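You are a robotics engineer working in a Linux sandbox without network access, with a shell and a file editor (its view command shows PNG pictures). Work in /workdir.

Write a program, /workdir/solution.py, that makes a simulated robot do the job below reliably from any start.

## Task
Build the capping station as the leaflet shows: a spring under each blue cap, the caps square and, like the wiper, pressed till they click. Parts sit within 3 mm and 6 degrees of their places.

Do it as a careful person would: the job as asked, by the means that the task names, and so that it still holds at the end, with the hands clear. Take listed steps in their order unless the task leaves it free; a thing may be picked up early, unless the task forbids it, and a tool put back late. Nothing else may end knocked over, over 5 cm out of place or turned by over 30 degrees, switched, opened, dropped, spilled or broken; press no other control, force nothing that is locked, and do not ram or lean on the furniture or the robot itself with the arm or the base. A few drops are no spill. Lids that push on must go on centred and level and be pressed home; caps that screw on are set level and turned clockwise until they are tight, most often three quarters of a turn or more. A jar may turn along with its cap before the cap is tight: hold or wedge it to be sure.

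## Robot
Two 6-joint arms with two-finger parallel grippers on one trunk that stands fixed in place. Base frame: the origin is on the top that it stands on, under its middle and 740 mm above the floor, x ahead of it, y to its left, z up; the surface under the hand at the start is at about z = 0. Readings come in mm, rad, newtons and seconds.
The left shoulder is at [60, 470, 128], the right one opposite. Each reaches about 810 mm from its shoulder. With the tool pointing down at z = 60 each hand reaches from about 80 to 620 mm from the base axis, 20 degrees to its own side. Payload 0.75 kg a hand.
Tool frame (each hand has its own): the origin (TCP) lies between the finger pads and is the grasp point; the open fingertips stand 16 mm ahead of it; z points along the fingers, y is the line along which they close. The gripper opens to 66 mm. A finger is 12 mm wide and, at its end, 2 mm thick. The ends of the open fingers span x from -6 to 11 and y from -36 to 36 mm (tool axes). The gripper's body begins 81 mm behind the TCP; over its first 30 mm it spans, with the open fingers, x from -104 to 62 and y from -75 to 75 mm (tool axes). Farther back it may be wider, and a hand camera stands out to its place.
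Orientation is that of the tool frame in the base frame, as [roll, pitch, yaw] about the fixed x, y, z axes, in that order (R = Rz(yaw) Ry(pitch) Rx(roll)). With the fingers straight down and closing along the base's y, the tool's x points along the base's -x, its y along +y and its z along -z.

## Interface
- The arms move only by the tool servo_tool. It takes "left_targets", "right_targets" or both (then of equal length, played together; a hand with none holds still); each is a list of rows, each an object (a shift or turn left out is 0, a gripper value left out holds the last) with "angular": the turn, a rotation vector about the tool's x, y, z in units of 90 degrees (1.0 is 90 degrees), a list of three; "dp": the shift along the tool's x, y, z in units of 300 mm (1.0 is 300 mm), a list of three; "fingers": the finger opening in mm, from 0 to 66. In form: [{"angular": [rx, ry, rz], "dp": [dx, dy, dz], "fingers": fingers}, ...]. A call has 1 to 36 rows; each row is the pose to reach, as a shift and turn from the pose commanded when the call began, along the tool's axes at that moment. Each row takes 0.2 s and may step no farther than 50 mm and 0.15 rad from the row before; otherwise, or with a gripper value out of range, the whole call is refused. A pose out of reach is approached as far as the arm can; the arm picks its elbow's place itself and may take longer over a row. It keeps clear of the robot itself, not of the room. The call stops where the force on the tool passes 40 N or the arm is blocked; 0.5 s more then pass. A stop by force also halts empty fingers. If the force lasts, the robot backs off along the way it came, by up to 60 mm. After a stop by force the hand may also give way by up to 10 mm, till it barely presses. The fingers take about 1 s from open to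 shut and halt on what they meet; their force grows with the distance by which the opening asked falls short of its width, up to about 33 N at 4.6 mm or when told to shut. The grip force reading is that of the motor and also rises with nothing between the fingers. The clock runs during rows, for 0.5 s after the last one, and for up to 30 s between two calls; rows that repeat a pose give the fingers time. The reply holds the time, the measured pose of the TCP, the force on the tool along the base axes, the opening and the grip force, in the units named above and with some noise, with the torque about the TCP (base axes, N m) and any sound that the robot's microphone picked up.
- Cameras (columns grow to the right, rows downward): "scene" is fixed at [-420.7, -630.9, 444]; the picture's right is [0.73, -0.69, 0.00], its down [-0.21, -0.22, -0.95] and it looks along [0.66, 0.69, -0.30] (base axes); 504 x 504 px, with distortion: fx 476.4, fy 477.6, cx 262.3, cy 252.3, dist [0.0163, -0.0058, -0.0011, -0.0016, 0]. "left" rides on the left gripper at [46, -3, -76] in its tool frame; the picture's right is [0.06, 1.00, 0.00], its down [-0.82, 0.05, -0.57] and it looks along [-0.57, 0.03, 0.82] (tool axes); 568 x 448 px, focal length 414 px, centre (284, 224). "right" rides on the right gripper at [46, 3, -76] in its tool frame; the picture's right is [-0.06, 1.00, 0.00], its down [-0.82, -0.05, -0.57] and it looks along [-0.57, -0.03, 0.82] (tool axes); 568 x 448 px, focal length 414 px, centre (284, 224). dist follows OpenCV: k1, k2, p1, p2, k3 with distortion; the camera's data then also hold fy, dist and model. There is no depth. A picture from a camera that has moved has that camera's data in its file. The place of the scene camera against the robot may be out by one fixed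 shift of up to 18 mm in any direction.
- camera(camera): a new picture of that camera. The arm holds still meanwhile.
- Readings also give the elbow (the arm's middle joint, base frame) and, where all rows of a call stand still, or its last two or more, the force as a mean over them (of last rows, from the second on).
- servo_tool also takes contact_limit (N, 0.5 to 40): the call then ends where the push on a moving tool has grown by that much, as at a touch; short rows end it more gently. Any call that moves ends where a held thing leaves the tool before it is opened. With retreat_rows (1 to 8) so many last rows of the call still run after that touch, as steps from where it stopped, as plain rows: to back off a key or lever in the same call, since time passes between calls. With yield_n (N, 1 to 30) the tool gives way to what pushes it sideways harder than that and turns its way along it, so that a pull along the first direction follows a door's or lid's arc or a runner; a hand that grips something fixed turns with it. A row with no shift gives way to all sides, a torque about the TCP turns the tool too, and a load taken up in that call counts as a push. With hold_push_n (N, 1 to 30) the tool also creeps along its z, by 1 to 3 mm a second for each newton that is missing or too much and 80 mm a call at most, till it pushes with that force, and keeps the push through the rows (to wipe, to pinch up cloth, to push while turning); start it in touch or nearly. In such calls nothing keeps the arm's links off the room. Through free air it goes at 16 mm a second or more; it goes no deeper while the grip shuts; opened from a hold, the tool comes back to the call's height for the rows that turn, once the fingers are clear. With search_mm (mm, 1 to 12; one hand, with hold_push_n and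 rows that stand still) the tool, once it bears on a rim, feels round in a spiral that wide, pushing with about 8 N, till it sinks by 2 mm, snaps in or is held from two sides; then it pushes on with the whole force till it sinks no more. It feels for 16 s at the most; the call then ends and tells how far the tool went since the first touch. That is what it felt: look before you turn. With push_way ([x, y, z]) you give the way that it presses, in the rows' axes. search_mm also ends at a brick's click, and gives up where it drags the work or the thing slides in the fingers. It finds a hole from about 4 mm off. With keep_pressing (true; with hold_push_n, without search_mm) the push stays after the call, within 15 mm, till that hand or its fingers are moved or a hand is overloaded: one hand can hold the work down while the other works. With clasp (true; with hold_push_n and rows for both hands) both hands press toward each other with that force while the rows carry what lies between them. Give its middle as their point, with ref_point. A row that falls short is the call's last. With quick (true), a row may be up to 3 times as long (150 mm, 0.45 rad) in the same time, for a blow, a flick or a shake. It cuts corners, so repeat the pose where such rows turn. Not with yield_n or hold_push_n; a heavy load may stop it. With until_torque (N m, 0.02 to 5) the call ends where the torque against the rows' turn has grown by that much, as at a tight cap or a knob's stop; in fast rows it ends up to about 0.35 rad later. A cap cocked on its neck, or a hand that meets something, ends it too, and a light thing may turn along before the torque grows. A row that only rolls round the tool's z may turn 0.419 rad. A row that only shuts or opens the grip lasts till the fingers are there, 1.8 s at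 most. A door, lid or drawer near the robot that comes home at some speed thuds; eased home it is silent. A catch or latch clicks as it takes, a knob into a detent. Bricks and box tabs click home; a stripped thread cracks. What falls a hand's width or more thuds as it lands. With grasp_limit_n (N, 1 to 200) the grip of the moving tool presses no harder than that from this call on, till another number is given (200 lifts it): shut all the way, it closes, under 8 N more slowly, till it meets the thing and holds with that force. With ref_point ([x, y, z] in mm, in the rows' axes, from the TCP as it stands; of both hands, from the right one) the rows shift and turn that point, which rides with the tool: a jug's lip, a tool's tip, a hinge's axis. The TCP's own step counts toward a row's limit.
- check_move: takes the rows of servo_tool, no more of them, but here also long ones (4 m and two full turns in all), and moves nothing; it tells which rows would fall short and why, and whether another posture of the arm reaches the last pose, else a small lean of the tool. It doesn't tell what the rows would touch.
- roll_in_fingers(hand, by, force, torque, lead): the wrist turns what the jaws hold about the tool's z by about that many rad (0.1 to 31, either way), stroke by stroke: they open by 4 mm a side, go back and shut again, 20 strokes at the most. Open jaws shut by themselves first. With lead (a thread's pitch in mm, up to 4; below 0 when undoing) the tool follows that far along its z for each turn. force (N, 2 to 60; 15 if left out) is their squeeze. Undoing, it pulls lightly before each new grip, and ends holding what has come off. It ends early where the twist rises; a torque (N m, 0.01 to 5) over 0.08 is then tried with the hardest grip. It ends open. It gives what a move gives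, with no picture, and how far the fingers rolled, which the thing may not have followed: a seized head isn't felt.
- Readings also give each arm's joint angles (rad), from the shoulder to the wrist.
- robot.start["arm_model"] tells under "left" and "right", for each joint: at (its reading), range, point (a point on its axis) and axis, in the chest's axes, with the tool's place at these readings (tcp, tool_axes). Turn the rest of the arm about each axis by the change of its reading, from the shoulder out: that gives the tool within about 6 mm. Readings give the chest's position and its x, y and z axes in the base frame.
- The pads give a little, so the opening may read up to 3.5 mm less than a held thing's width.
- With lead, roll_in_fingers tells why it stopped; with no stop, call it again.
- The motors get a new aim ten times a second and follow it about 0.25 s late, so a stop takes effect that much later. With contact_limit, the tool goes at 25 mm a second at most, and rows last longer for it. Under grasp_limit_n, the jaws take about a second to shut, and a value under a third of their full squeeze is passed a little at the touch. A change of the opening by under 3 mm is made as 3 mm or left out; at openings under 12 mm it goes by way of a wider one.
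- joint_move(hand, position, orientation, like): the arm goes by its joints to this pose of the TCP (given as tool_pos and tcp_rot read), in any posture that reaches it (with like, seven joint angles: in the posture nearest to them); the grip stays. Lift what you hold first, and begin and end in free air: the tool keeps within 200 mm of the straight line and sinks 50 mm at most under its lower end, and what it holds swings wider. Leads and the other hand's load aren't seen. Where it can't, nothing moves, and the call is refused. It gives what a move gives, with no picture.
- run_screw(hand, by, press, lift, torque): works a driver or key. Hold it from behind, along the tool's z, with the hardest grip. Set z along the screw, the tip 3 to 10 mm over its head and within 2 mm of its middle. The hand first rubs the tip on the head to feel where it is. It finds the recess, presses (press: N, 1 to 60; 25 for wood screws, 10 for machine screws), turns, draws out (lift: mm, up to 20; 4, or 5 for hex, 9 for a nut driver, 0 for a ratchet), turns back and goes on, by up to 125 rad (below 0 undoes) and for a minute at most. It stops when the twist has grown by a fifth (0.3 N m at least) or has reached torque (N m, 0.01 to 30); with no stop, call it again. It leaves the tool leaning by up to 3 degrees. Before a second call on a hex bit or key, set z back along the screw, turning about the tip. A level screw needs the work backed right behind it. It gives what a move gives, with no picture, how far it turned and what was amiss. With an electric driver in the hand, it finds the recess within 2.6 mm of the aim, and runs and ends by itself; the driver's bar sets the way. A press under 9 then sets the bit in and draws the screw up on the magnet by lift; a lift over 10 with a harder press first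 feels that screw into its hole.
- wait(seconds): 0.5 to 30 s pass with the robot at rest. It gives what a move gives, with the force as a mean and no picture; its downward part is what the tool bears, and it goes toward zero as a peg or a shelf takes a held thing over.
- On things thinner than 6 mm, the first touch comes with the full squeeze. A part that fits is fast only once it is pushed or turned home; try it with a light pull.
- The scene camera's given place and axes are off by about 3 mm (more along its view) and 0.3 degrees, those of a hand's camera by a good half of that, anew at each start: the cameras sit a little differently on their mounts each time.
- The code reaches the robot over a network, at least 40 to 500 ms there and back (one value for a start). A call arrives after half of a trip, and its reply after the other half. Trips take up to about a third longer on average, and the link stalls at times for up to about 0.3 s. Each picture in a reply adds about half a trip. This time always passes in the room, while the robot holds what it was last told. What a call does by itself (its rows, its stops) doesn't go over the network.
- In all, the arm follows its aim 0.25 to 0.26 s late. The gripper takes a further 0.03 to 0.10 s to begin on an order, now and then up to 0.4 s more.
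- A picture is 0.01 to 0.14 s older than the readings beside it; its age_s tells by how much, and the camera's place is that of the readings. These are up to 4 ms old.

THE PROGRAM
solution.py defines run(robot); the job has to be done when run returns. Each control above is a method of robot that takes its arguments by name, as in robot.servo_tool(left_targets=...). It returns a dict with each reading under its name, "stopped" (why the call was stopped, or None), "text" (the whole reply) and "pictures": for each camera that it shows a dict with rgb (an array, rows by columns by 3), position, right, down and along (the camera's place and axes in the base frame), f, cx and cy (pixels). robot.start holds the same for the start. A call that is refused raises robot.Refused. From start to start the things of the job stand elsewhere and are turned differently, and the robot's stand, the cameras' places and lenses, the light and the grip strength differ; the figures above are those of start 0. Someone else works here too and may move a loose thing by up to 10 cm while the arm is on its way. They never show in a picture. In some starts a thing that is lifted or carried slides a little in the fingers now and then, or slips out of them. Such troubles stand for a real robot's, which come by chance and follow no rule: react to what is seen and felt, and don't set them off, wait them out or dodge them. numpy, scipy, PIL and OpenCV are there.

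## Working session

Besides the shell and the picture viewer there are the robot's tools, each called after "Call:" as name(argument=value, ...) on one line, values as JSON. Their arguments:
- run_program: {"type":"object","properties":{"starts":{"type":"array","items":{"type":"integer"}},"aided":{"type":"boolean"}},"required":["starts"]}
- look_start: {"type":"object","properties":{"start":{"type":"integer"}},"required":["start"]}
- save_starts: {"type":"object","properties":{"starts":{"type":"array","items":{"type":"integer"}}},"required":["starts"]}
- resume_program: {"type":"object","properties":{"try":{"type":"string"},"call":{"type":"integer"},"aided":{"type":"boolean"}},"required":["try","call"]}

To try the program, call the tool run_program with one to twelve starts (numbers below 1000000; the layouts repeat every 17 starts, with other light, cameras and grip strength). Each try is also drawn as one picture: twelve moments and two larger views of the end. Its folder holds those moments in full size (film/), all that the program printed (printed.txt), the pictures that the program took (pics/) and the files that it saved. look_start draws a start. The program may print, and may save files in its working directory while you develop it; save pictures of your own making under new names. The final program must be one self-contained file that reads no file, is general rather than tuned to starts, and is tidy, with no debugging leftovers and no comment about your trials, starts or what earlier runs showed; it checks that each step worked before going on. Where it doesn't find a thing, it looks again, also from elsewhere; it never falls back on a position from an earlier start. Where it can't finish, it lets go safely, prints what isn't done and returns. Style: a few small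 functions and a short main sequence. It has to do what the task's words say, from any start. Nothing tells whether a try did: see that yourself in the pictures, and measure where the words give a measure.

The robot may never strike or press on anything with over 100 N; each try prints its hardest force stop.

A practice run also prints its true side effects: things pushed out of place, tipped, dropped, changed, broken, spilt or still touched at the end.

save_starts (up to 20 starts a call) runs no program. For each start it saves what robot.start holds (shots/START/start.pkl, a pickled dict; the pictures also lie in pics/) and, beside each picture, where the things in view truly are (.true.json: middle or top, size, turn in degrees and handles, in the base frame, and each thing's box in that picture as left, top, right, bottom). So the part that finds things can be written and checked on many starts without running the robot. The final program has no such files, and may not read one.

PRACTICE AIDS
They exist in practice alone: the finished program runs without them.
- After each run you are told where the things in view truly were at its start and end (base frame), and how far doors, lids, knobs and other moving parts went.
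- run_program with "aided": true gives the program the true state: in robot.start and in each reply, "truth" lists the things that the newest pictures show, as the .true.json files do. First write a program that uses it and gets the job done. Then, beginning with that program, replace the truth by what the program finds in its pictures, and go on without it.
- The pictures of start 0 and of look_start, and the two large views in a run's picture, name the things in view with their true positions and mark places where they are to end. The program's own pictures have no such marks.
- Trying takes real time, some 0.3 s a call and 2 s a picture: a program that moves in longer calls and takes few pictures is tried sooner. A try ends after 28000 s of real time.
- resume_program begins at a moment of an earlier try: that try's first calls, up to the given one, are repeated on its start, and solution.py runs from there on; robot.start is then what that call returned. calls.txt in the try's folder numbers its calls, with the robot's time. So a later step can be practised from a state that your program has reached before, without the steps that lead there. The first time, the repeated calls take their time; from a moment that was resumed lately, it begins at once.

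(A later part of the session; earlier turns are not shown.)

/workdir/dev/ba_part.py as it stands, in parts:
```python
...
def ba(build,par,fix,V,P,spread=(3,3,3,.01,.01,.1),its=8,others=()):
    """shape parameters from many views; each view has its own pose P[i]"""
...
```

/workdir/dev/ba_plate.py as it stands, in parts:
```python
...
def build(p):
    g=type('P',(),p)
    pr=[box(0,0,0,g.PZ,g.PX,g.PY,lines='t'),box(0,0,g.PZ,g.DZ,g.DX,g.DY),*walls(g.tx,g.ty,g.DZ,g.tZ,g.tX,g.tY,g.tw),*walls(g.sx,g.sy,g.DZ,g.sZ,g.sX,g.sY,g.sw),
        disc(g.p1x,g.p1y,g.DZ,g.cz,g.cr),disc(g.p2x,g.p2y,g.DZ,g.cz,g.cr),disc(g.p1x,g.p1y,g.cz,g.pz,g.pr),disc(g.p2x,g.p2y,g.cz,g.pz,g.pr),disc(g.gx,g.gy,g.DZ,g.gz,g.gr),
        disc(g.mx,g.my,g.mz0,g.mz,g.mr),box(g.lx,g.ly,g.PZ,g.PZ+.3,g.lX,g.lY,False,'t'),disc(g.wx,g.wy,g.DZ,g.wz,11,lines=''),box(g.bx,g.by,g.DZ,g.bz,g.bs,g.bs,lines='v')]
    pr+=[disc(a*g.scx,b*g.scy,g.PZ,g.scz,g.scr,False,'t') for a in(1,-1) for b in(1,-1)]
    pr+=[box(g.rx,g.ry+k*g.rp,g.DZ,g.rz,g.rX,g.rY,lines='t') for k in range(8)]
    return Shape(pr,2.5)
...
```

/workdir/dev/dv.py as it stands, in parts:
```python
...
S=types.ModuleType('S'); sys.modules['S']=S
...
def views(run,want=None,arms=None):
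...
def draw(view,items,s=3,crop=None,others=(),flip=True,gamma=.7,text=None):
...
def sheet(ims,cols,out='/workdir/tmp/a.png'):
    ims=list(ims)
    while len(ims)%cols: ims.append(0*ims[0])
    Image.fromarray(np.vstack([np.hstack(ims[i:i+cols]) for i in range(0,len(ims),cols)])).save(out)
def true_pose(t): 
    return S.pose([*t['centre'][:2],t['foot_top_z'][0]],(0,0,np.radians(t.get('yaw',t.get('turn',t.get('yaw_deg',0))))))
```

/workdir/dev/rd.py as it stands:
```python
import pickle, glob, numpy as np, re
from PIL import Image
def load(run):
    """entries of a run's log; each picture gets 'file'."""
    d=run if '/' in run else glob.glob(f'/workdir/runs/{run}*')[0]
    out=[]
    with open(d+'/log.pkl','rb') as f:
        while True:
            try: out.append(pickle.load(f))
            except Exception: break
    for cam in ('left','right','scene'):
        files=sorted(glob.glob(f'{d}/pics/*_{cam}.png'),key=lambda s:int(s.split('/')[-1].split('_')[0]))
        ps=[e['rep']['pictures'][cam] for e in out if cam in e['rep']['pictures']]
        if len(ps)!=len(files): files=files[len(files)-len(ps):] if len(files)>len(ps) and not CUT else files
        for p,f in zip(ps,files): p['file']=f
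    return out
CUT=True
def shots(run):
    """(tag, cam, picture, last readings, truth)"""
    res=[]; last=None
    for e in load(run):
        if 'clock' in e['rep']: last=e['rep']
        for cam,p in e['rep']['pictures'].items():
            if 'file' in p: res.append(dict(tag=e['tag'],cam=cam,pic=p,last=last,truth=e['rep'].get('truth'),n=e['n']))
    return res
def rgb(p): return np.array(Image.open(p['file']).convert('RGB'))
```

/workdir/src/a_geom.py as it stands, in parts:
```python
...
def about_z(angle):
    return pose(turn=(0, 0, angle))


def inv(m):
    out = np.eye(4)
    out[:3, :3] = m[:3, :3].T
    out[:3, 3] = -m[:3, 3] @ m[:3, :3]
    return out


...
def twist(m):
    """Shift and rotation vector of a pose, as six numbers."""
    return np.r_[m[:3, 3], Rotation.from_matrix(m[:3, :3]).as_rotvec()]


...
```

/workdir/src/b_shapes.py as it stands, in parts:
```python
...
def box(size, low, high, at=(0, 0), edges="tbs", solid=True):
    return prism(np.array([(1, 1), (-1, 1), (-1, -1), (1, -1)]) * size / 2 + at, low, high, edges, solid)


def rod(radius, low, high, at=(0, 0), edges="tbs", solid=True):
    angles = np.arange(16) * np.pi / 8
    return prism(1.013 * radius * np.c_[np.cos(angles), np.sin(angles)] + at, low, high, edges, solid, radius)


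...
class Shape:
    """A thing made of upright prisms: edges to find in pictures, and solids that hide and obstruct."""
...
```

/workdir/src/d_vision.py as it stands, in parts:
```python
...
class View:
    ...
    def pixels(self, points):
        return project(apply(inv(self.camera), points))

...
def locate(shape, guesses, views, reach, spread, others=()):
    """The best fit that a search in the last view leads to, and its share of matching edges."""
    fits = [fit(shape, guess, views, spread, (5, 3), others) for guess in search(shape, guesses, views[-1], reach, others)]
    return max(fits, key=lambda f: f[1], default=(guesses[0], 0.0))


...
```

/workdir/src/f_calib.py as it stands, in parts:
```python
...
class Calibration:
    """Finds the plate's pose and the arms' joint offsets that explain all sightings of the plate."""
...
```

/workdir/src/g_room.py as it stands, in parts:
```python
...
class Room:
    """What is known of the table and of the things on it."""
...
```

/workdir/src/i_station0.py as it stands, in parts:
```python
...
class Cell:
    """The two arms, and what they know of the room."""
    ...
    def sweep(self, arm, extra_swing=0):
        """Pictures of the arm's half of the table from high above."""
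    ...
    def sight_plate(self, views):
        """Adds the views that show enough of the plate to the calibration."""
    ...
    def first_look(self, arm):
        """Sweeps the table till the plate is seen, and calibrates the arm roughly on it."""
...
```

View /workdir/tmp/a.png

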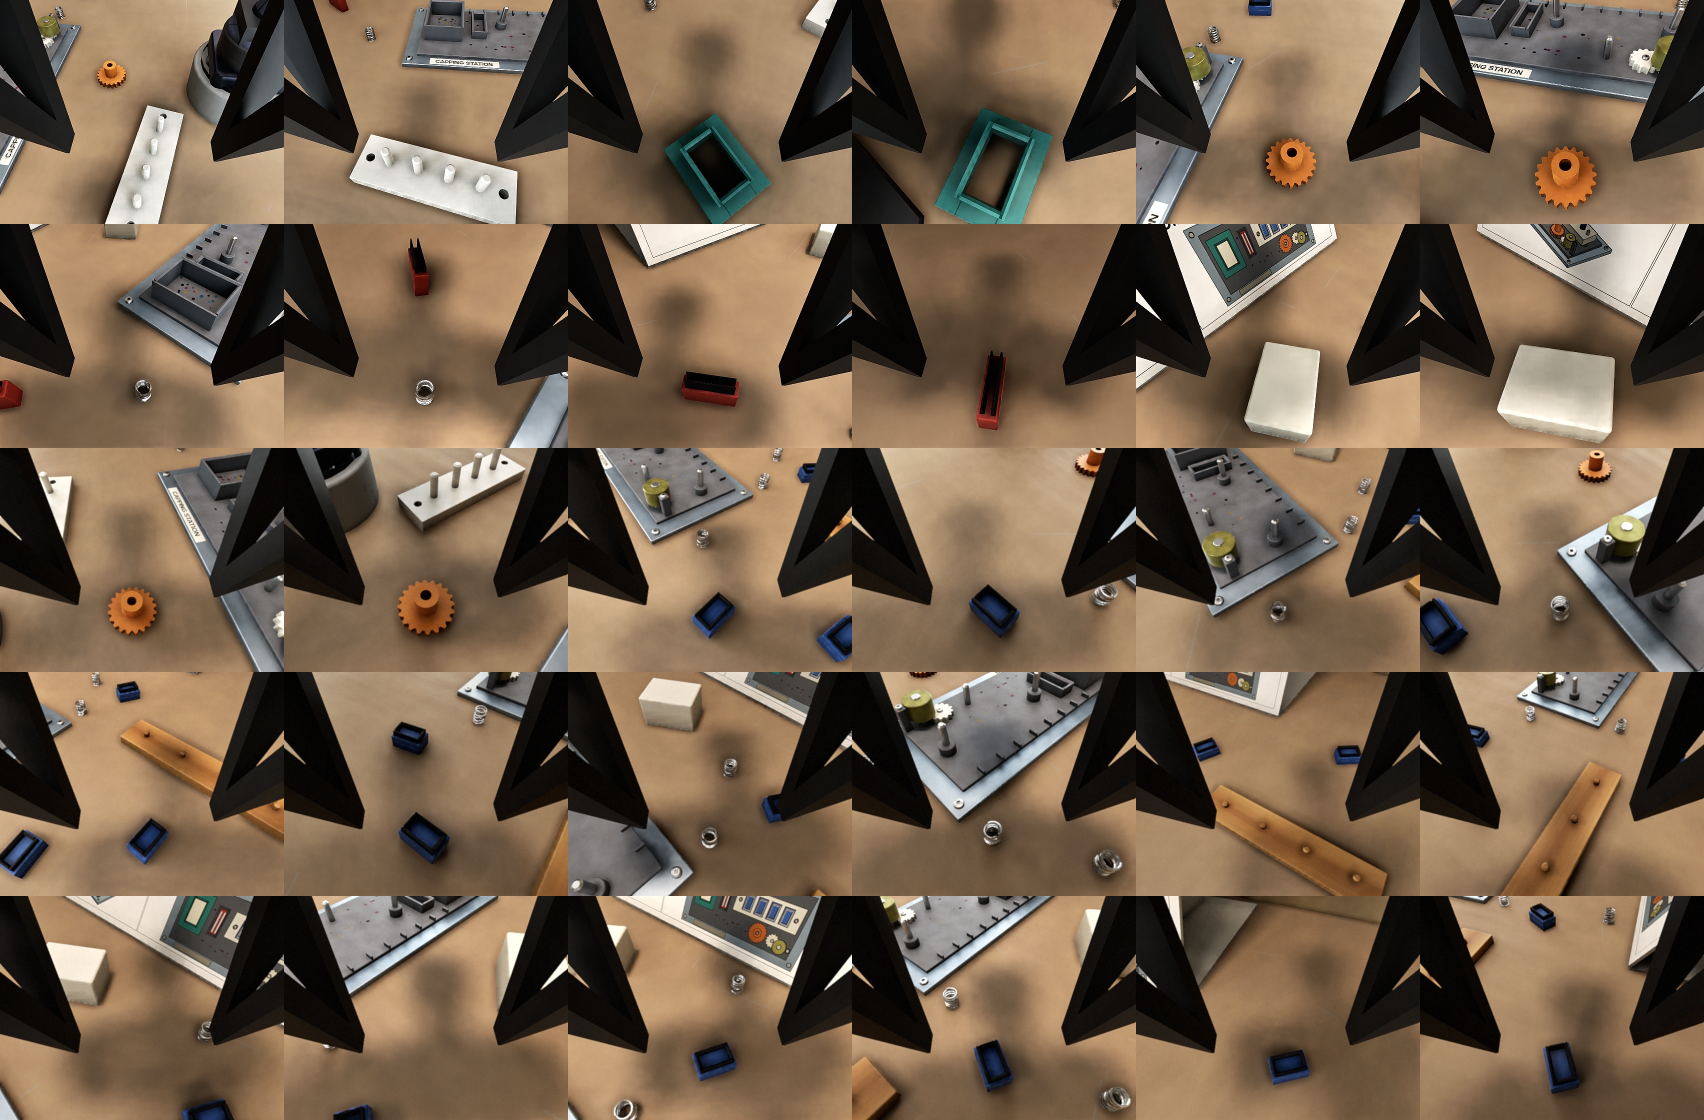

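Call:
run_program(starts=[18,20,24,27,29,31], aided=true)

```text
start 18: the program ran to its end; ended at 342 s after 125 calls; force stops 0; side effects: none; picture: runs/011_start18/film.png
truly, at the start (base frame, mm): lift gear middle [414.0, -32.0, 11.0], turned 115.0 degrees; waste ink pad middle [105.0, 26.0, 17.0], turned 138.0 degrees; spittoon funnel middle [398.0, 265.0, 15.0], turned 72.0 degrees; cap sled middle [211.0, 279.0, 17.0], turned -176.0 degrees; cap spring middle [341.0, 54.0, 14.0], turned -75.0 degrees; cap spring middle [286.0, -245.0, 8.0], turned -51.0 degrees; cap spring middle [96.0, -182.0, 8.0], turned 66.0 degrees; cap spring middle [164.0, -101.0, 8.0], turned -95.0 degrees; nozzle wiper middle [436.0, 411.0, 16.0], turned 81.0 degrees; nozzle cap middle [236.0, -278.0, 9.0], turned 61.0 degrees; nozzle cap middle [42.0, -260.0, 9.0], turned 116.0 degrees; nozzle cap middle [459.0, 143.0, 9.0], turned -58.0 degrees; nozzle cap middle [320.0, -164.0, 9.0], turned -41.0 degrees; peg strip middle [375.0, -255.0, 8.0], turned -90.0 degrees; station leaflet middle [614.0, -77.0, 133.0], turned -91.0 degrees
truly, at the end (base frame, mm): lift gear middle [414.0, -32.0, 11.0], turned 115.0 degrees; waste ink pad middle [105.0, 26.0, 17.0], turned 138.0 degrees; spittoon funnel middle [398.0, 265.0, 15.0], turned 72.0 degrees; cap sled middle [211.0, 279.0, 17.0], turned -176.0 degrees; cap spring middle [341.0, 54.0, 14.0], turned -75.0 degrees; cap spring middle [286.0, -245.0, 8.0], turned -51.0 degrees; cap spring middle [96.0, -182.0, 8.0], turned 66.0 degrees; cap spring middle [164.0, -101.0, 8.0], turned -95.0 degrees; nozzle wiper middle [436.0, 411.0, 16.0], turned 81.0 degrees; nozzle cap middle [236.0, -278.0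, 9.0], turned 61.0 degrees; nozzle cap middle [42.0, -260.0, 9.0], turned 116.0 degrees; nozzle cap middle [459.0, 143.0, 9.0], turned -58.0 degrees; nozzle cap middle [320.0, -164.0, 9.0], turned -41.0 degrees; peg strip middle [375.0, -255.0, 8.0], turned -90.0 degrees
22 [273.2  24.9   0.8] [0.2 0.3 0.4 0.1 0.2 0.1]

start 20: the program ran to its end; ended at 335 s after 129 calls; force stops 0; side effects: none; picture: runs/011_start20/film.png
truly, at the start (base frame, mm): lift gear middle [106.0, -61.0, 11.0], turned -157.0 degrees; waste ink pad middle [28.0, 198.0, 17.0], turned -146.0 degrees; spittoon funnel middle [37.0, 99.0, 15.0], turned 123.0 degrees; cap sled middle [442.0, 358.0, 17.0], turned 97.0 degrees; cap spring middle [353.0, -102.0, 8.0], turned -159.0 degrees; cap spring middle [369.0, -16.0, 8.0], turned 97.0 degrees; cap spring middle [327.0, 110.0, 8.0], turned 93.0 degrees; cap spring middle [151.0, -327.0, 8.0], turned 68.0 degrees; nozzle wiper middle [202.0, 232.0, 16.0], turned 7.0 degrees; nozzle cap middle [142.0, -119.0, 9.0], turned -173.0 degrees; nozzle cap middle [389.0, -279.0, 9.0], turned 14.0 degrees; nozzle cap middle [337.0, 27.0, 9.0], turned 97.0 degrees; nozzle cap middle [231.0, -151.0, 9.0], turned 93.0 degrees; station leaflet middle [554.0, -16.0, 133.0], turned -85.0 degrees; peg strip middle [325.0, -255.0, 8.0], turned -90.0 degrees
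truly, at the end (base frame, mm): lift gear middle [106.0, -61.0, 11.0], turned -157.0 degrees; waste ink pad middle [28.0, 198.0, 17.0], turned -146.0 degrees; spittoon funnel middle [37.0, 99.0, 15.0], turned 123.0 degrees; cap sled middle [442.0, 358.0, 17.0], turned 97.0 degrees; cap spring middle [353.0, -102.0, 8.0], turned -159.0 degrees; cap spring middle [369.0, -16.0, 8.0], turned 97.0 degrees; cap spring middle [327.0, 110.0, 8.0], turned 93.0 degrees; cap spring middle [151.0, -327.0, 8.0], turned 68.0 degrees; nozzle wiper middle [202.0, 232.0, 16.0], turned 7.0 degrees; nozzle cap middle [142.0, -119.0, 9.0], turned -173.0 degrees; nozzle cap middle [389.0, -279.0, 9.0], turned 14.0 degrees; nozzle cap middle [337.0, 27.0, 9.0], turned 97.0 degrees; nozzle cap middle [231.0, -151.0, 9.0], turned 93.0 degrees; peg strip middle [325.0, -255.0, 8.0], turned -90.0 degrees
23 [224.4  23.7   0.7] [0.3 0.2 0.4 0.2 0.2 0.1]

start 24: the program ran to its end; ended at 378 s after 127 calls; force stops 0; side effects: none; picture: runs/011_start24/film.png
truly, at the start (base frame, mm): lift gear middle [383.0, -100.0, 11.0], turned -87.0 degrees; waste ink pad middle [133.0, 317.0, 17.0], turned -163.0 degrees; spittoon funnel middle [79.0, 208.0, 15.0], turned -62.0 degrees; cap sled middle [503.0, 300.0, 17.0], turned -158.0 degrees; cap spring middle [207.0, 5.0, 8.0], turned -55.0 degrees; cap spring middle [353.0, -32.0, 8.0], turned 141.0 degrees; cap spring middle [310.0, -150.0, 8.0], turned -166.0 degrees; cap spring middle [171.0, -151.0, 8.0], turned -165.0 degrees; nozzle wiper middle [348.0, 303.0, 16.0], turned -47.0 degrees; nozzle cap middle [188.0, -194.0, 9.0], turned 125.0 degrees; nozzle cap middle [244.0, -347.0, 9.0], turned 87.0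 degrees; nozzle cap middle [381.0, 92.0, 9.0], turned -12.0 degrees; nozzle cap middle [221.0, -287.0, 9.0], turned -154.0 degrees; peg strip middle [375.0, -255.0, 8.0], turned -90.0 degrees; station leaflet middle [540.0, -96.0, 133.0], turned -83.0 degrees
truly, at the end (base frame, mm): lift gear middle [383.0, -100.0, 11.0], turned -87.0 degrees; waste ink pad middle [133.0, 317.0, 17.0], turned -163.0 degrees; spittoon funnel middle [79.0, 208.0, 15.0], turned -62.0 degrees; cap sled middle [503.0, 300.0, 17.0], turned -158.0 degrees; cap spring middle [207.0, 5.0, 8.0], turned -55.0 degrees; cap spring middle [353.0, -32.0, 8.0], turned 141.0 degrees; cap spring middle [310.0, -150.0, 8.0], turned -166.0 degrees; cap spring middle [171.0, -151.0, 8.0], turned -165.0 degrees; nozzle wiper middle [348.0, 303.0, 16.0], turned -47.0 degrees; nozzle cap middle [188.0, -194.0, 9.0], turned 125.0 degrees; nozzle cap middle [244.0, -347.0, 9.0], turned 87.0 degrees; nozzle cap middle [381.0, 92.0, 9.0], turned -12.0 degrees; nozzle cap middle [221.0, -287.0, 9.0], turned -154.0 degrees; peg strip middle [375.0, -255.0, 8.0], turned -90.0 degrees; station leaflet middle [540.0, -96.0, 133.0], turned -83.0 degrees
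22 [282.5  30.6   1. ] [0.4 0.4 0.5 0.2 0.3 0.1]

start 27: the program ran to its end; ended at 389 s after 124 calls; force stops 0; side effects: none; picture: runs/011_start27/film.png
truly, at the start (base frame, mm): lift gear middle [154.0, 7.0, 11.0], turned -141.0 degrees; waste ink pad middle [333.0, 298.0, 17.0], turned -82.0 degrees; spittoon funnel middle [107.0, 293.0, 15.0], turned 109.0 degrees; cap sled middle [423.0, 401.0, 17.0], turned 143.0 degrees; cap spring middle [387.0, 43.0, 8.0], turned 64.0 degrees; cap spring middle [401.0, -265.0, 6.0], turned -141.0 degrees; nozzle wiper middle [443.0, 34.0, 16.0], turned -172.0 degrees; nozzle cap middle [317.0, -381.0, 9.0], turned -83.0 degrees; nozzle cap middle [231.0, -101.0, 9.0], turned -29.0 degrees; nozzle cap middle [402.0, 131.0, 9.0], turned 75.0 degrees; nozzle cap middle [218.0, -297.0, 9.0], turned -85.0 degrees; peg strip middle [394.0, -209.0, 8.0], turned -55.0 degrees; station leaflet middle [603.0, 99.0, 133.0], turned -86.0 degrees
truly, at the end (base frame, mm): lift gear middle [154.0, 7.0, 11.0], turned -141.0 degrees; waste ink pad middle [333.0, 298.0, 17.0], turned -82.0 degrees; spittoon funnel middle [107.0, 293.0, 15.0], turned 109.0 degrees; cap sled middle [423.0, 401.0, 17.0], turned 143.0 degrees; cap spring middle [387.0, 43.0, 8.0], turned 64.0 degrees; cap spring middle [401.0, -265.0, 6.0], turned -141.0 degrees; nozzle wiper middle [443.0, 34.0, 16.0], turned -172.0 degrees; nozzle cap middle [317.0, -381.0, 9.0], turned -83.0 degrees; nozzle cap middle [231.0, -101.0, 9.0], turned -29.0 degrees; nozzle cap middle [402.0, 131.0, 9.0], turned 75.0 degrees; nozzle cap middle [218.0, -297.0, 9.0], turned -85.0 degrees; peg strip middle [394.0, -209.0, 8.0], turned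 -55.0 degrees
17 [269.6  73.9  -0. ] [0.4 0.3 0.7 0.1 0.2 0.1]

start 29: the program ran to its end; ended at 335 s after 134 calls; force stops 0; side effects: none; picture: runs/011_start29/film.png
truly, at the start (base frame, mm): lift gear middle [302.0, -234.0, 11.0], turned -107.0 degrees; waste ink pad middle [128.0, 286.0, 17.0], turned -131.0 degrees; spittoon funnel middle [81.0, 178.0, 15.0], turned 120.0 degrees; cap sled middle [435.0, 149.0, 17.0], turned 88.0 degrees; cap spring middle [245.0, -158.0, 8.0], turned 114.0 degrees; cap spring middle [278.0, -75.0, 8.0], turned -167.0 degrees; cap spring middle [368.0, -396.0, 8.0], turned 32.0 degrees; cap spring middle [421.0, -33.0, 8.0], turned 158.0 degrees; nozzle wiper middle [458.0, 273.0, 16.0], turned -75.0 degrees; nozzle cap middle [448.0, -96.0, 9.0], turned 49.0 degrees; nozzle cap middle [250.0, -116.0, 9.0], turned -26.0 degrees; nozzle cap middle [377.0, 114.0, 9.0], turned 161.0 degrees; nozzle cap middle [366.0, -86.0, 9.0], turned 80.0 degrees; peg strip middle [375.0, -205.0, 8.0], turned -90.0 degrees; station leaflet middle [601.0, 70.0, 133.0], turned -91.0 degrees
truly, at the end (base frame, mm): lift gear middle [302.0, -234.0, 11.0], turned -107.0 degrees; waste ink pad middle [128.0, 286.0, 17.0], turned -131.0 degrees; spittoon funnel middle [81.0, 178.0, 15.0], turned 120.0 degrees; cap sled middle [435.0, 149.0, 17.0], turned 88.0 degrees; cap spring middle [245.0, -158.0, 8.0], turned 114.0 degrees; cap spring middle [278.0, -75.0, 8.0], turned -167.0 degrees; cap spring middle [368.0, -396.0, 8.0], turned 32.0 degrees; cap spring middle [421.0, -33.0, 8.0], turned 158.0 degrees; nozzle wiper middle [458.0, 273.0, 16.0], turned -75.0 degrees; nozzle cap middle [448.0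, -96.0, 9.0], turned 49.0 degrees; nozzle cap middle [250.0, -116.0, 9.0], turned -26.0 degrees; nozzle cap middle [377.0, 114.0, 9.0], turned 161.0 degrees; nozzle cap middle [366.0, -86.0, 9.0], turned 80.0 degrees; peg strip middle [375.0, -205.0, 8.0], turned -90.0 degrees
18 [277.8  72.2  -0.9] [0.2 0.2 0.4 0.1 0.1 0.1]

start 31: the program ran to its end; ended at 342 s after 137 calls; force stops 0; side effects: none; picture: runs/011_start31/film.png
truly, at the start (base frame, mm): lift gear middle [126.0, -290.0, 11.0], turned 131.0 degrees; waste ink pad middle [390.0, 117.0, 17.0], turned 2.0 degrees; spittoon funnel middle [262.0, 226.0, 15.0], turned 167.0 degrees; cap sled middle [392.0, 322.0, 17.0], turned 161.0 degrees; cap spring middle [434.0, -223.0, 6.0], turned 101.0 degrees; cap spring middle [306.0, -56.0, 18.0], turned -145.0 degrees; cap spring middle [357.0, -300.0, 8.0], turned 14.0 degrees; nozzle wiper middle [184.0, 280.0, 16.0], turned -158.0 degrees; nozzle cap middle [248.0, -153.0, 9.0], turned 44.0 degrees; nozzle cap middle [414.0, -415.0, 9.0], turned 128.0 degrees; nozzle cap middle [207.0, -216.0, 9.0], turned -59.0 degrees; nozzle cap middle [303.0, -168.0, 9.0], turned -59.0 degrees; peg strip middle [453.0, -189.0, 8.0], turned -71.0 degrees; station leaflet middle [624.0, 29.0, 133.0], turned -90.0 degrees
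truly, at the end (base frame, mm): lift gear middle [126.0, -290.0, 11.0], turned 131.0 degrees; waste ink pad middle [390.0, 117.0, 17.0], turned 2.0 degrees; spittoon funnel middle [262.0, 226.0, 15.0], turned 167.0 degrees; cap sled middle [392.0, 322.0, 17.0], turned 161.0 degrees; cap spring middle [434.0, -223.0, 6.0], turned 101.0 degrees; cap spring middle [306.0, -56.0, 18.0], turned -145.0 degrees; cap spring middle [357.0, -300.0, 8.0], turned 14.0 degrees; nozzle wiper middle [184.0, 280.0, 16.0], turned -158.0 degrees; nozzle cap middle [248.0, -153.0, 9.0], turned 44.0 degrees; nozzle cap middle [414.0, -415.0, 9.0], turned 128.0 degrees; nozzle cap middle [207.0, -216.0, 9.0], turned -59.0 degrees; nozzle cap middle [303.0, -168.0, 9.0], turned -59.0 degrees; peg strip middle [453.0, -189.0, 8.0], turned -71.0 degrees
22 [274.5  27.4   0.9] [0.4 0.3 0.4 0.2 0.2 0.1]
```

```bash
cd /workdir && cat > tmp/t6.py <<'E'
import sys,glob; sys.path.insert(0,'/workdir/dev')
import rd, numpy as np
for d in sorted(glob.glob('/workdir/runs/011_*')):
    L=rd.load(d); T={}
    for e in L:
        for t in e['rep'].get('truth',[]) or []:
            if 'spring' in t['name']: T[tuple(t['centre'])]=t
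    print(d[-7:],[(k,t['tilt'],t['size']) if t['tilt']>3 else k for k,t in T.items()])
E
python tmp/t6.py; python - <<'E'
import sys; sys.path.insert(0,'/workdir/dev')
from dv import *
ims=[]
for r in('011_start27','011_start31'):
    arms,V=views(r,lambda e:e['tag']=='survey')
    ims+=[np.ascontiguousarray(v.rgb[::-1,::-1]) for v in V if v.arm.hand=='right'][1:4]
sheet(ims,3)
E
```

```text
start18 [(341.0, 54.0, 14.0), (286.0, -245.0, 8.0), (96.0, -182.0, 8.0), (164.0, -101.0, 8.0)]
start20 [(353.0, -102.0, 8.0), (369.0, -16.0, 8.0), (327.0, 110.0, 8.0), (151.0, -327.0, 8.0)]
start24 [(207.0, 5.0, 8.0), (353.0, -32.0, 8.0), (310.0, -150.0, 8.0), (171.0, -151.0, 8.0)]
start27 [(387.0, 43.0, 8.0), ((401.0, -265.0, 6.0), 90, [12.0, 12.0, 15.0]), (273.0, -229.0, 8.0), (99.0, -36.0, 8.0)]
start29 [(245.0, -158.0, 8.0), (278.0, -75.0, 8.0), (368.0, -396.0, 8.0), (421.0, -33.0, 8.0)]
start31 [((434.0, -223.0, 6.0), 90, [12.0, 12.0, 15.0]), (306.0, -56.0, 18.0), (357.0, -300.0, 8.0), (65.0, -125.0, 8.0)]
```

View /workdir/tmp/a.png

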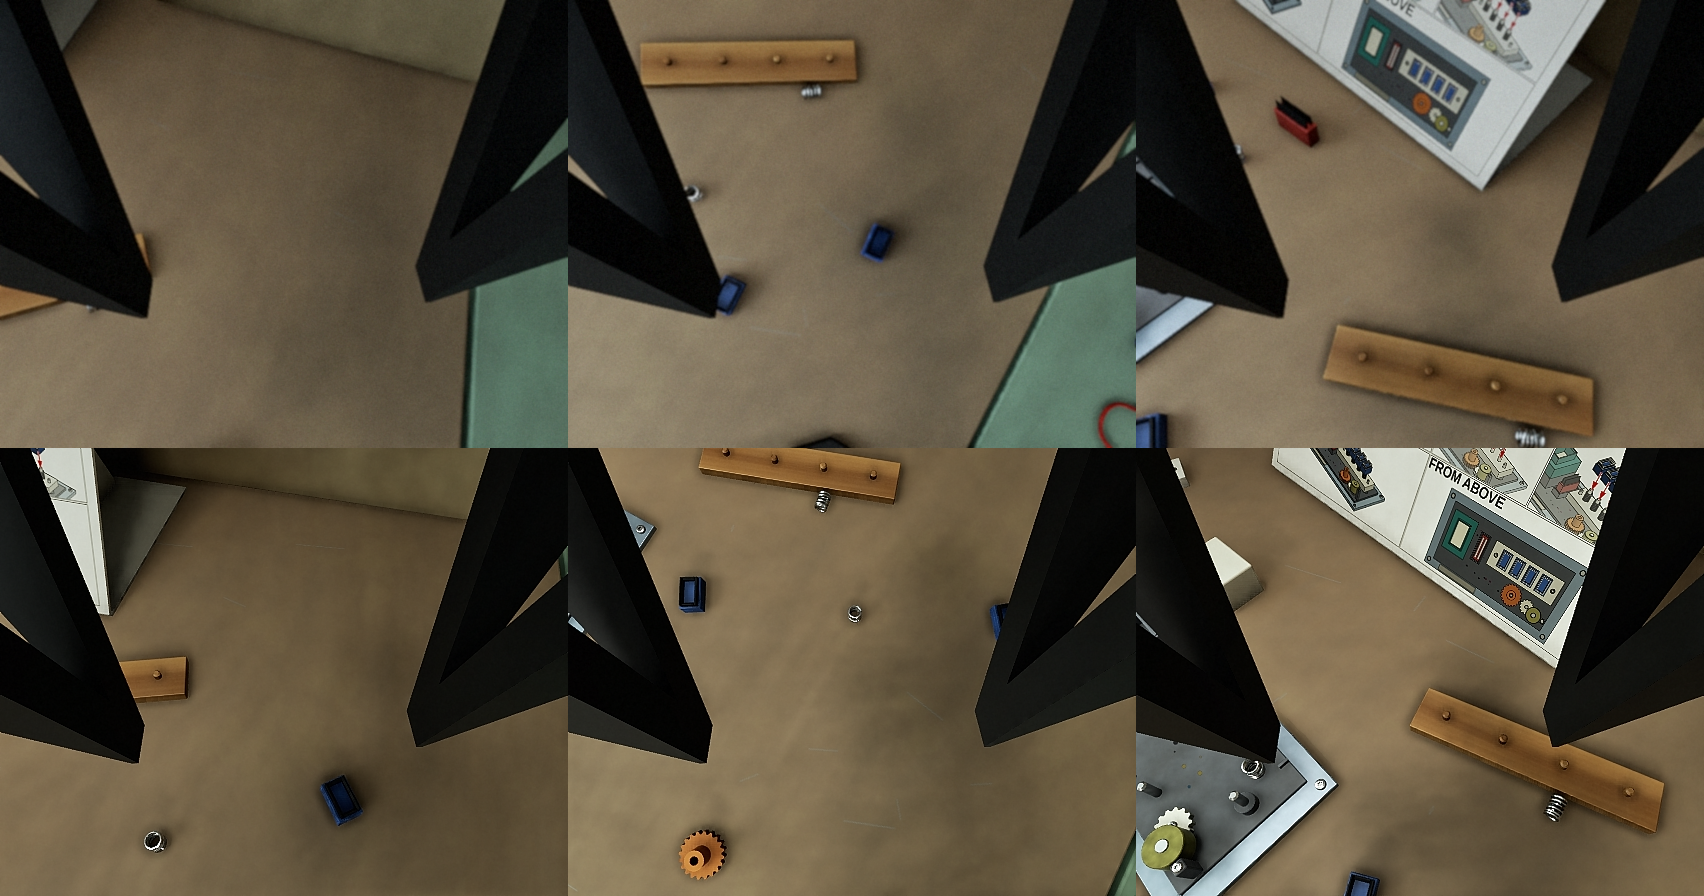

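```bash
cd /workdir && cat >> dev/dv.py <<'E'
def calibrated(run,want=None,redo=False):
    """views of a run with the arms calibrated offline (cached)"""
    import os
    arms,V=views(run); f=f'/workdir/tmp/cal_{run}.pkl'
    if redo or not os.path.exists(f):
        c=S.Cell.__new__(S.Cell); c.arms=list(arms.values()); c.room=S.Room(c.arms); c.calibration=S.Calibration(c.arms)
        for a in c.arms:
            c.sweep=lambda arm,e:[v for v in V if v.tag=='survey' and v.arm is arm]; a.opening=c.sweep(a,0)[0].opening; c.first_look(a)
        c.sight_plate([v for v in V if v.tag=='plate'])
        pickle.dump(dict(plate=c.calibration.plate,sight=[(a.hand,q,m) for a,q,m in c.calibration.sightings],**{h:{k:getattr(a,k) for k in('offsets','mount','given_mount','tint')} for h,a in arms.items()}),open(f,'wb'))
    K=pickle.load(open(f,'rb'))
    for h,a in arms.items(): a.__dict__.update(K[h])
    return arms,[v for v in V if not want or want(v)],K
RUNS=['010_start17']+[f'011_start{s}' for s in(18,20,24,27,29,31)]
def truth_of(v):
    """the truth entry that a close-up was aimed at (None if it was moved)"""
    for t in v.truth:
        if t['name']==v.tag[0] and list(t['centre'])==list(v.tag[1]): return t
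E
cat > tmp/t7.py <<'E'
import sys,time; sys.path.insert(0,'/workdir/dev')
from dv import *
ims=[]
for r in RUNS:
    t=time.time(); arms,V,K=calibrated(r); print(r,round(time.time()-t),K['plate'][:2,3],[np.degrees(a.offsets) for a in arms.values()])
    ims+=[np.ascontiguousarray(v.rgb[::-1,::-1][180:,100:468]) for v in V if v.tag[0]=='cap sled']
sheet(ims[:12],4)
E
python tmp/t7.py
```

```text
010_start17 8 [274.84  23.45] [array([-0.87,  1.03, -1.14,  2.95,  1.69,  1.41]), array([ 2.65,  1.13, -0.63, -7.76,  0.55, -2.36])]
011_start18 9 [273.19  24.91] [array([ 0.73, -0.07,  0.08, -1.16,  2.02, -1.99]), array([ 1.28,  0.05,  0.29, -2.6 , -0.43, -6.8 ])]
011_start20 7 [224.37  23.73] [array([ 0.67, -0.07,  0.25, -1.22,  1.14,  2.03]), array([ 2.18,  0.27, -0.11, -4.72, -0.89,  2.45])]
011_start24 8 [282.46  30.63] [array([-0.6 ,  0.04, -0.09,  3.56, -0.25,  0.53]), array([-0.27, -0.46,  0.37,  3.41, -3.49, -0.67])]
011_start27 7 [269.62  73.86] [array([-0.49,  0.2 , -0.01,  0.88,  1.86,  0.59]), array([ 1.55,  0.75, -0.47, -4.51,  1.73, -2.4 ])]
011_start29 9 [277.51  71.57] [array([-0.52, -0.08, -0.06, -0.49, -1.37, -1.11]), array([ 0.19, -0.2 ,  0.58, -1.88,  0.75,  3.5 ])]
011_start31 10 [274.44  27.32] [array([ 0.43, -0.32,  0.42,  0.2 ,  1.53,  2.48]), array([ 0.2 , -0.56,  0.66,  1.06, -1.21, -3.  ])]
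```

View /workdir/tmp/a.png

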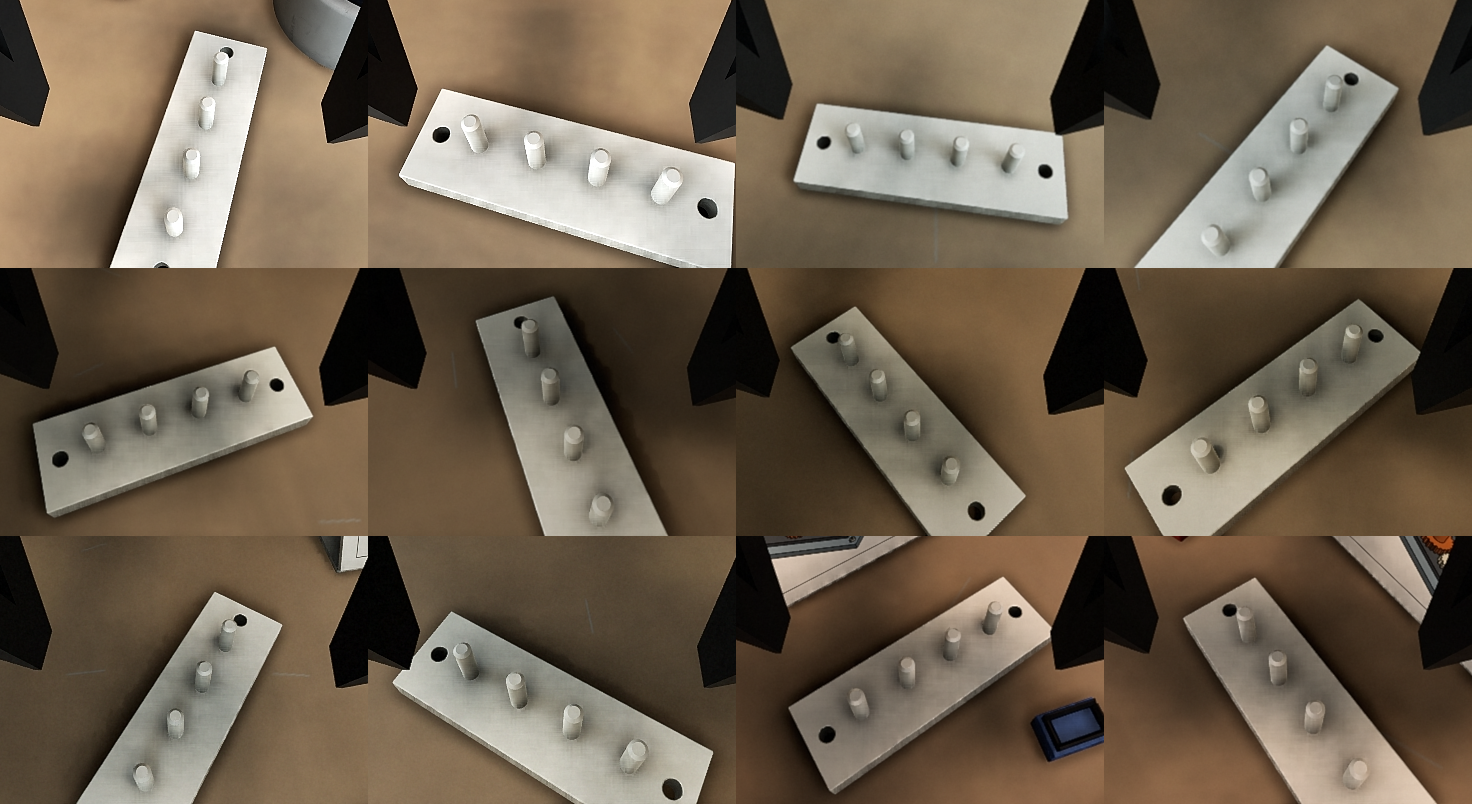

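```bash
cd /workdir && cat > tmp/t8.py <<'E'
import sys,time; sys.path.insert(0,'/workdir/dev')
from ba_part import *
ALL=[v for r in RUNS for v in calibrated(r,lambda v:isinstance(v.tag,tuple))[1]]
def go(name,build,par,fix):
    V=[v for v in ALL if v.tag[0]==name and truth_of(v)]; sh=build(type('P',(),par))
    P=[locate(sh,[true_pose(truth_of(v))@about_z(np.pi/2)],[v],30,(3,3,3,.01,.01,.05))[0] for v in V]
    sh=ba(build,par,fix,V,P)
    print(np.array([twist(inv(true_pose(truth_of(v))@about_z(np.pi/2))@p)*[1,1,1,57,57,57] for v,p in zip(V,P)]).std(0))
    return [draw(v,[(sh,p)],1.5,420) for v,p in zip(V,P)][:4]
ims=go('cap sled',lambda p:Shape([box((p.a,p.b),0,p.t),rod(p.r1,0,p.t,(0,p.h1),'t',False),rod(p.r2,0,p.t,(0,p.h2),'t',False)]+[rod(p.r,p.t,p.H-p.c,(p.x,y),'sb') for y in(p.y1,p.y2,p.y3,p.y4)]+[rod(p.rt,p.H-p.c,p.H,(p.x,y),'t') for y in(p.y1,p.y2,p.y3,p.y4)]),
   dict(a=40,b=124,t=10,r1=3.4,r2=3.4,h1=53,h2=-53,r=3.2,rt=2.4,c=1,H=34,x=0,y1=-36,y2=-12,y3=12,y4=36),['b','c'])
ims+=go('waste ink pad',lambda p:Shape([box((p.a,p.b),0,p.h)]),dict(a=56,b=40,h=34),['a'])
ims+=go('peg strip',lambda p:Shape([box((p.a,p.b),0,p.h)]+[rod(p.r,p.h,p.H,(0,y),'ts') for y in(-3*p.y,-p.y,p.y,3*p.y)]),dict(a=36,b=180,h=8,r=3,H=16,y=22),['b'])
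sheet(ims,4)
E
python tmp/t8.py
```

```text
{'a': 40.02, 'b': 124.0, 't': 10.93, 'r1': 3.33, 'r2': 3.37, 'h1': 52.94, 'h2': -53.01, 'r': 3.44, 'rt': 2.17, 'c': 1.0, 'H': 33.12, 'x': -0.04, 'y1': -36.05, 'y2': -12.07, 'y3': 11.93, 'y4': 35.97} [0.95 0.98 0.91 0.91 0.95 0.97 0.83 0.92 0.93 0.96 0.93 0.85 0.92 0.98]
[3.35 4.44 0.52 0.15 0.3  0.31]
{'a': 56.0, 'b': 39.9, 'h': 35.16} [1.   0.94 0.94 0.85 0.92 0.96 0.93 0.94 0.97 0.94 0.97 0.93 0.96 0.94]
[3.79 2.8  0.77 0.56 0.36 0.54]
{'a': 35.57, 'b': 180.0, 'h': 9.95, 'r': 2.92, 'H': 15.32, 'y': 22.48} [0.91 0.9  0.93 0.9  0.9  0.89 0.91 0.97 0.92 0.86 0.92 0.91 0.93 0.98]
[3.95 3.76 1.54 0.4  2.26 0.44]
```

View /workdir/tmp/a.png

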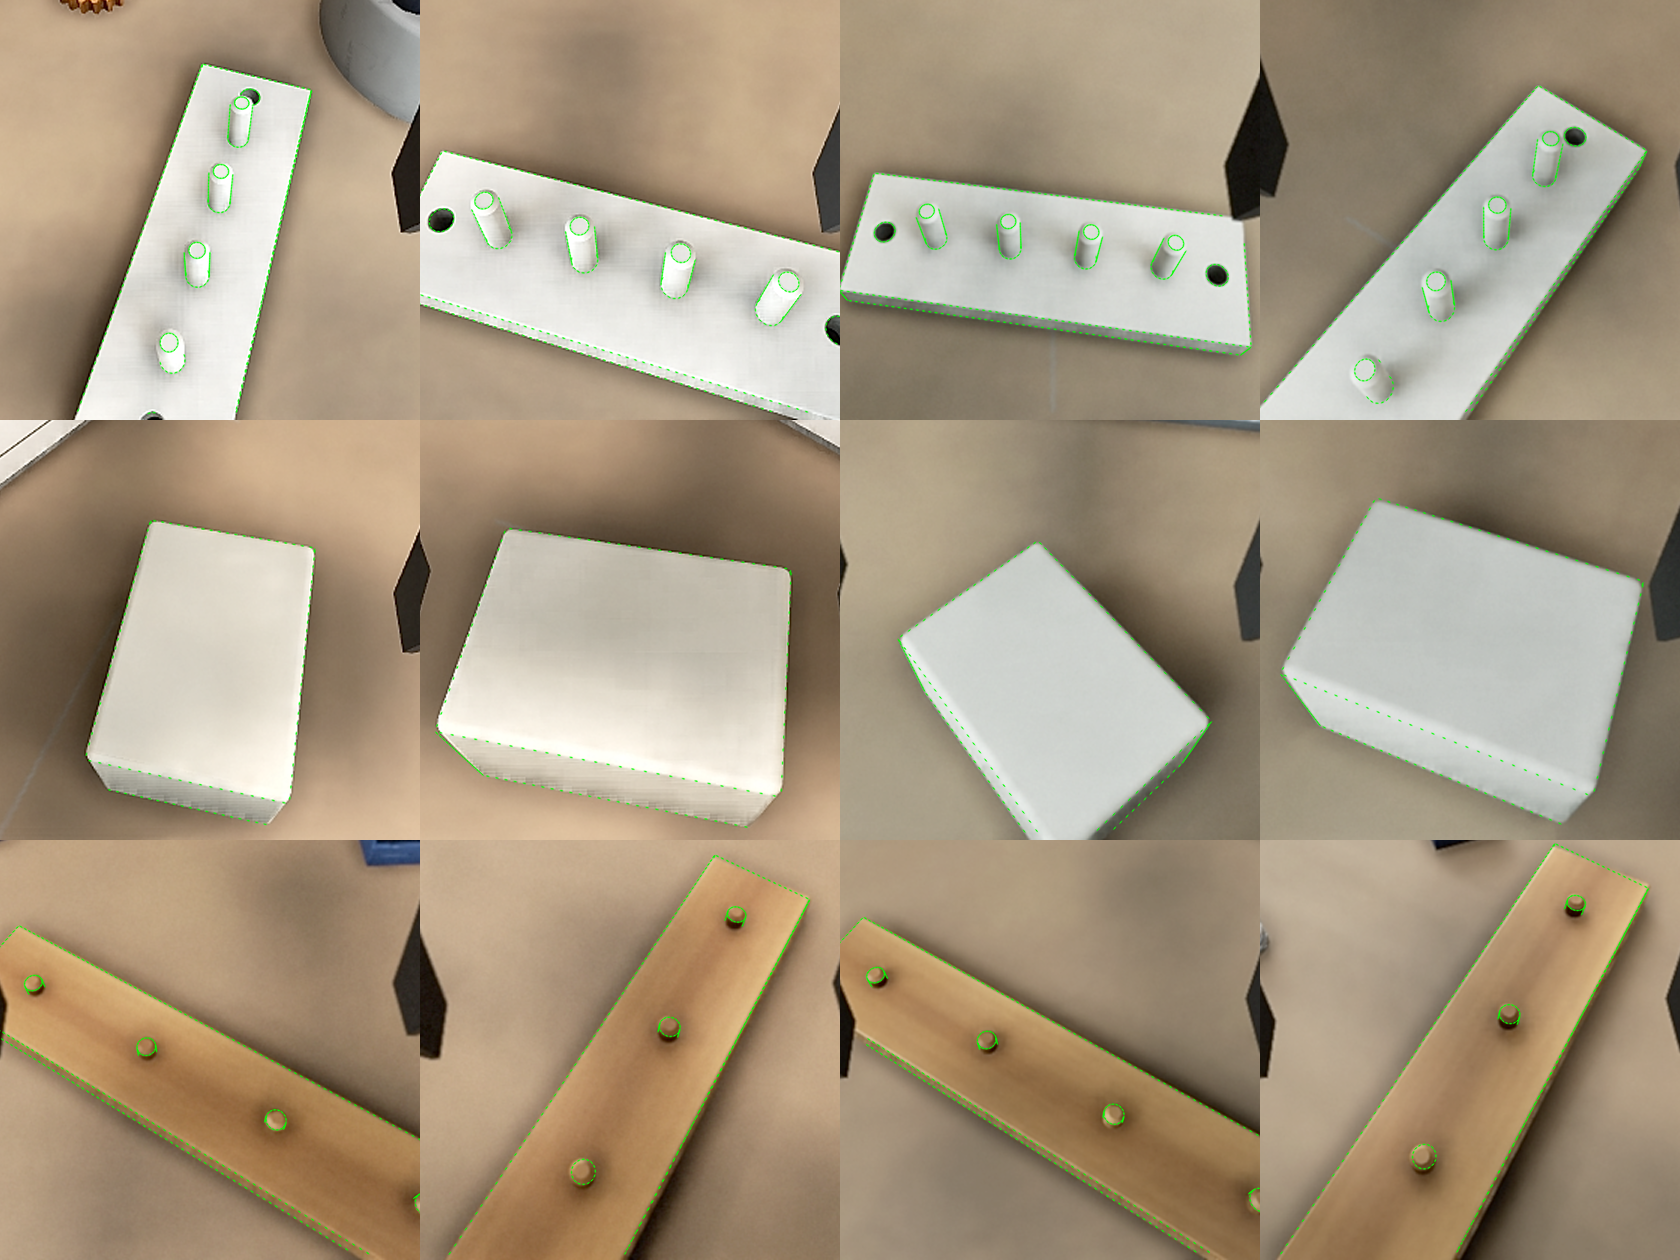

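```bash
cd /workdir
cat dev/exp4.py; cat > tmp/t9.py <<'E'
import sys,time; sys.path.insert(0,'/workdir/dev')
from dv import *
ALL=[v for r in RUNS for v in calibrated(r,lambda v:isinstance(v.tag,tuple) and v.tag[0]=='cap spring' and truth_of(v))[1]]
ims=[]
for v in ALL[1::2][:24]:
    t=truth_of(v); c=v.pixels(np.array([t['centre']]))[0].astype(int)
    im=cv2.getRectSubPix(v.rgb,(110,110),tuple(map(float,c))); ims.append(np.ascontiguousarray(cv2.resize(im,None,fx=2,fy=2,interpolation=cv2.INTER_CUBIC)[::-1,::-1]))
sheet(ims,8)
E
python tmp/t9.py
```

```text
UPPER, ELBOW_SET, FORE, HAND = 300.0, 59.5, 300.0, 199.8
class Arm:
    def __init__(s,robot,name):
        s.robot,s.name=robot,name; s.shoulder=np.array([60,470 if name=='left' else -470,128.]); s.read(robot.start); s.aim=s.q
    def fk(s,q):
        return pose(s.shoulder,(0,0,q[0]))@about_y(q[1])@pose((ELBOW_SET,0,UPPER),(0,q[2],0))@pose((0,0,FORE),(0,0,q[3]))@about_y(q[4])@pose((0,0,HAND),(0,0,q[5]))
    def ik(s,m):
        w=m[:3,3]-HAND*m[:3,2]-s.shoulder; az=np.arctan2(w[1],w[0]); r=np.hypot(w[0],w[1]); d=norm(w); L=np.hypot(UPPER,ELBOW_SET)
        a=np.arctan2(r,w[2])-np.arccos((L*L+d*d-FORE**2)/(2*L*d)); b=np.arctan2(r-L*np.sin(a),w[2]-L*np.cos(a)); q1=a-np.arctan2(ELBOW_SET,UPPER)
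        R=about_y(-b)@about_z(-az)@m
        return np.array([az,q1,b-q1,np.arctan2(R[1,2],R[0,2]),np.arccos(R[2,2]),np.arctan2(R[2,1],-R[2,0])])
    def read(s,rep):
        s.rep=rep; s.q=s.ik(pose(rep[s.name+'_tool_pos'],Rotation.from_euler('xyz',rep[s.name+'_tcp_rot']).as_rotvec()))
    def go(s,m,f=None):
        q=s.ik(m); n=int(max(1,np.ceil(abs(q-s.aim).sum()/.13),np.ceil(norm(m[:3,3]-s.fk(s.aim)[:3,3])/30))); path=[s.aim+(q-s.aim)*i/n for i in range(1,n+1)]
        for i in range(0,n,36):
            E=inv(s.fk(s.aim)); rows=[twist(E@s.fk(p)) for p in path[i:i+36]]
            s.read(s.robot.servo_tool(**{s.name+'_targets':[dict(dp=list(r[:3]/300),angular=list(r[3:]/(np.pi/2)),**({} if f is None else dict(fingers=f))) for r in rows]})); s.aim=path[i:i+36][-1]
        print(s.name,np.round(m[:3,3]),np.round(s.q-q,3),s.rep['stopped'],'short' in s.rep['text'])
def run(robot):
    robot=Logged(robot); A={h:Arm(robot,h) for h in('left','right')}
    def fan(a,az,r): return pose(a.shoulder*[1,1,0],(0,0,-np.sign(a.shoulder[1])*deg(az)))@shift(r,0,265 if r<300 else 225)@about_y(deg(20 if r<300 else 5))@DOWN
    for a in A.values(): a.go(fan(a,0,270))
    robot.tag='survey'
    for a in A.values():
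        for az,r in((0,270),(30,270),(45,420),(72,420),(90,270),(60,270)):
            a.go(fan(a,az,r)); robot.camera(camera=a.name)
        a.go(fan(a,0,270))
```

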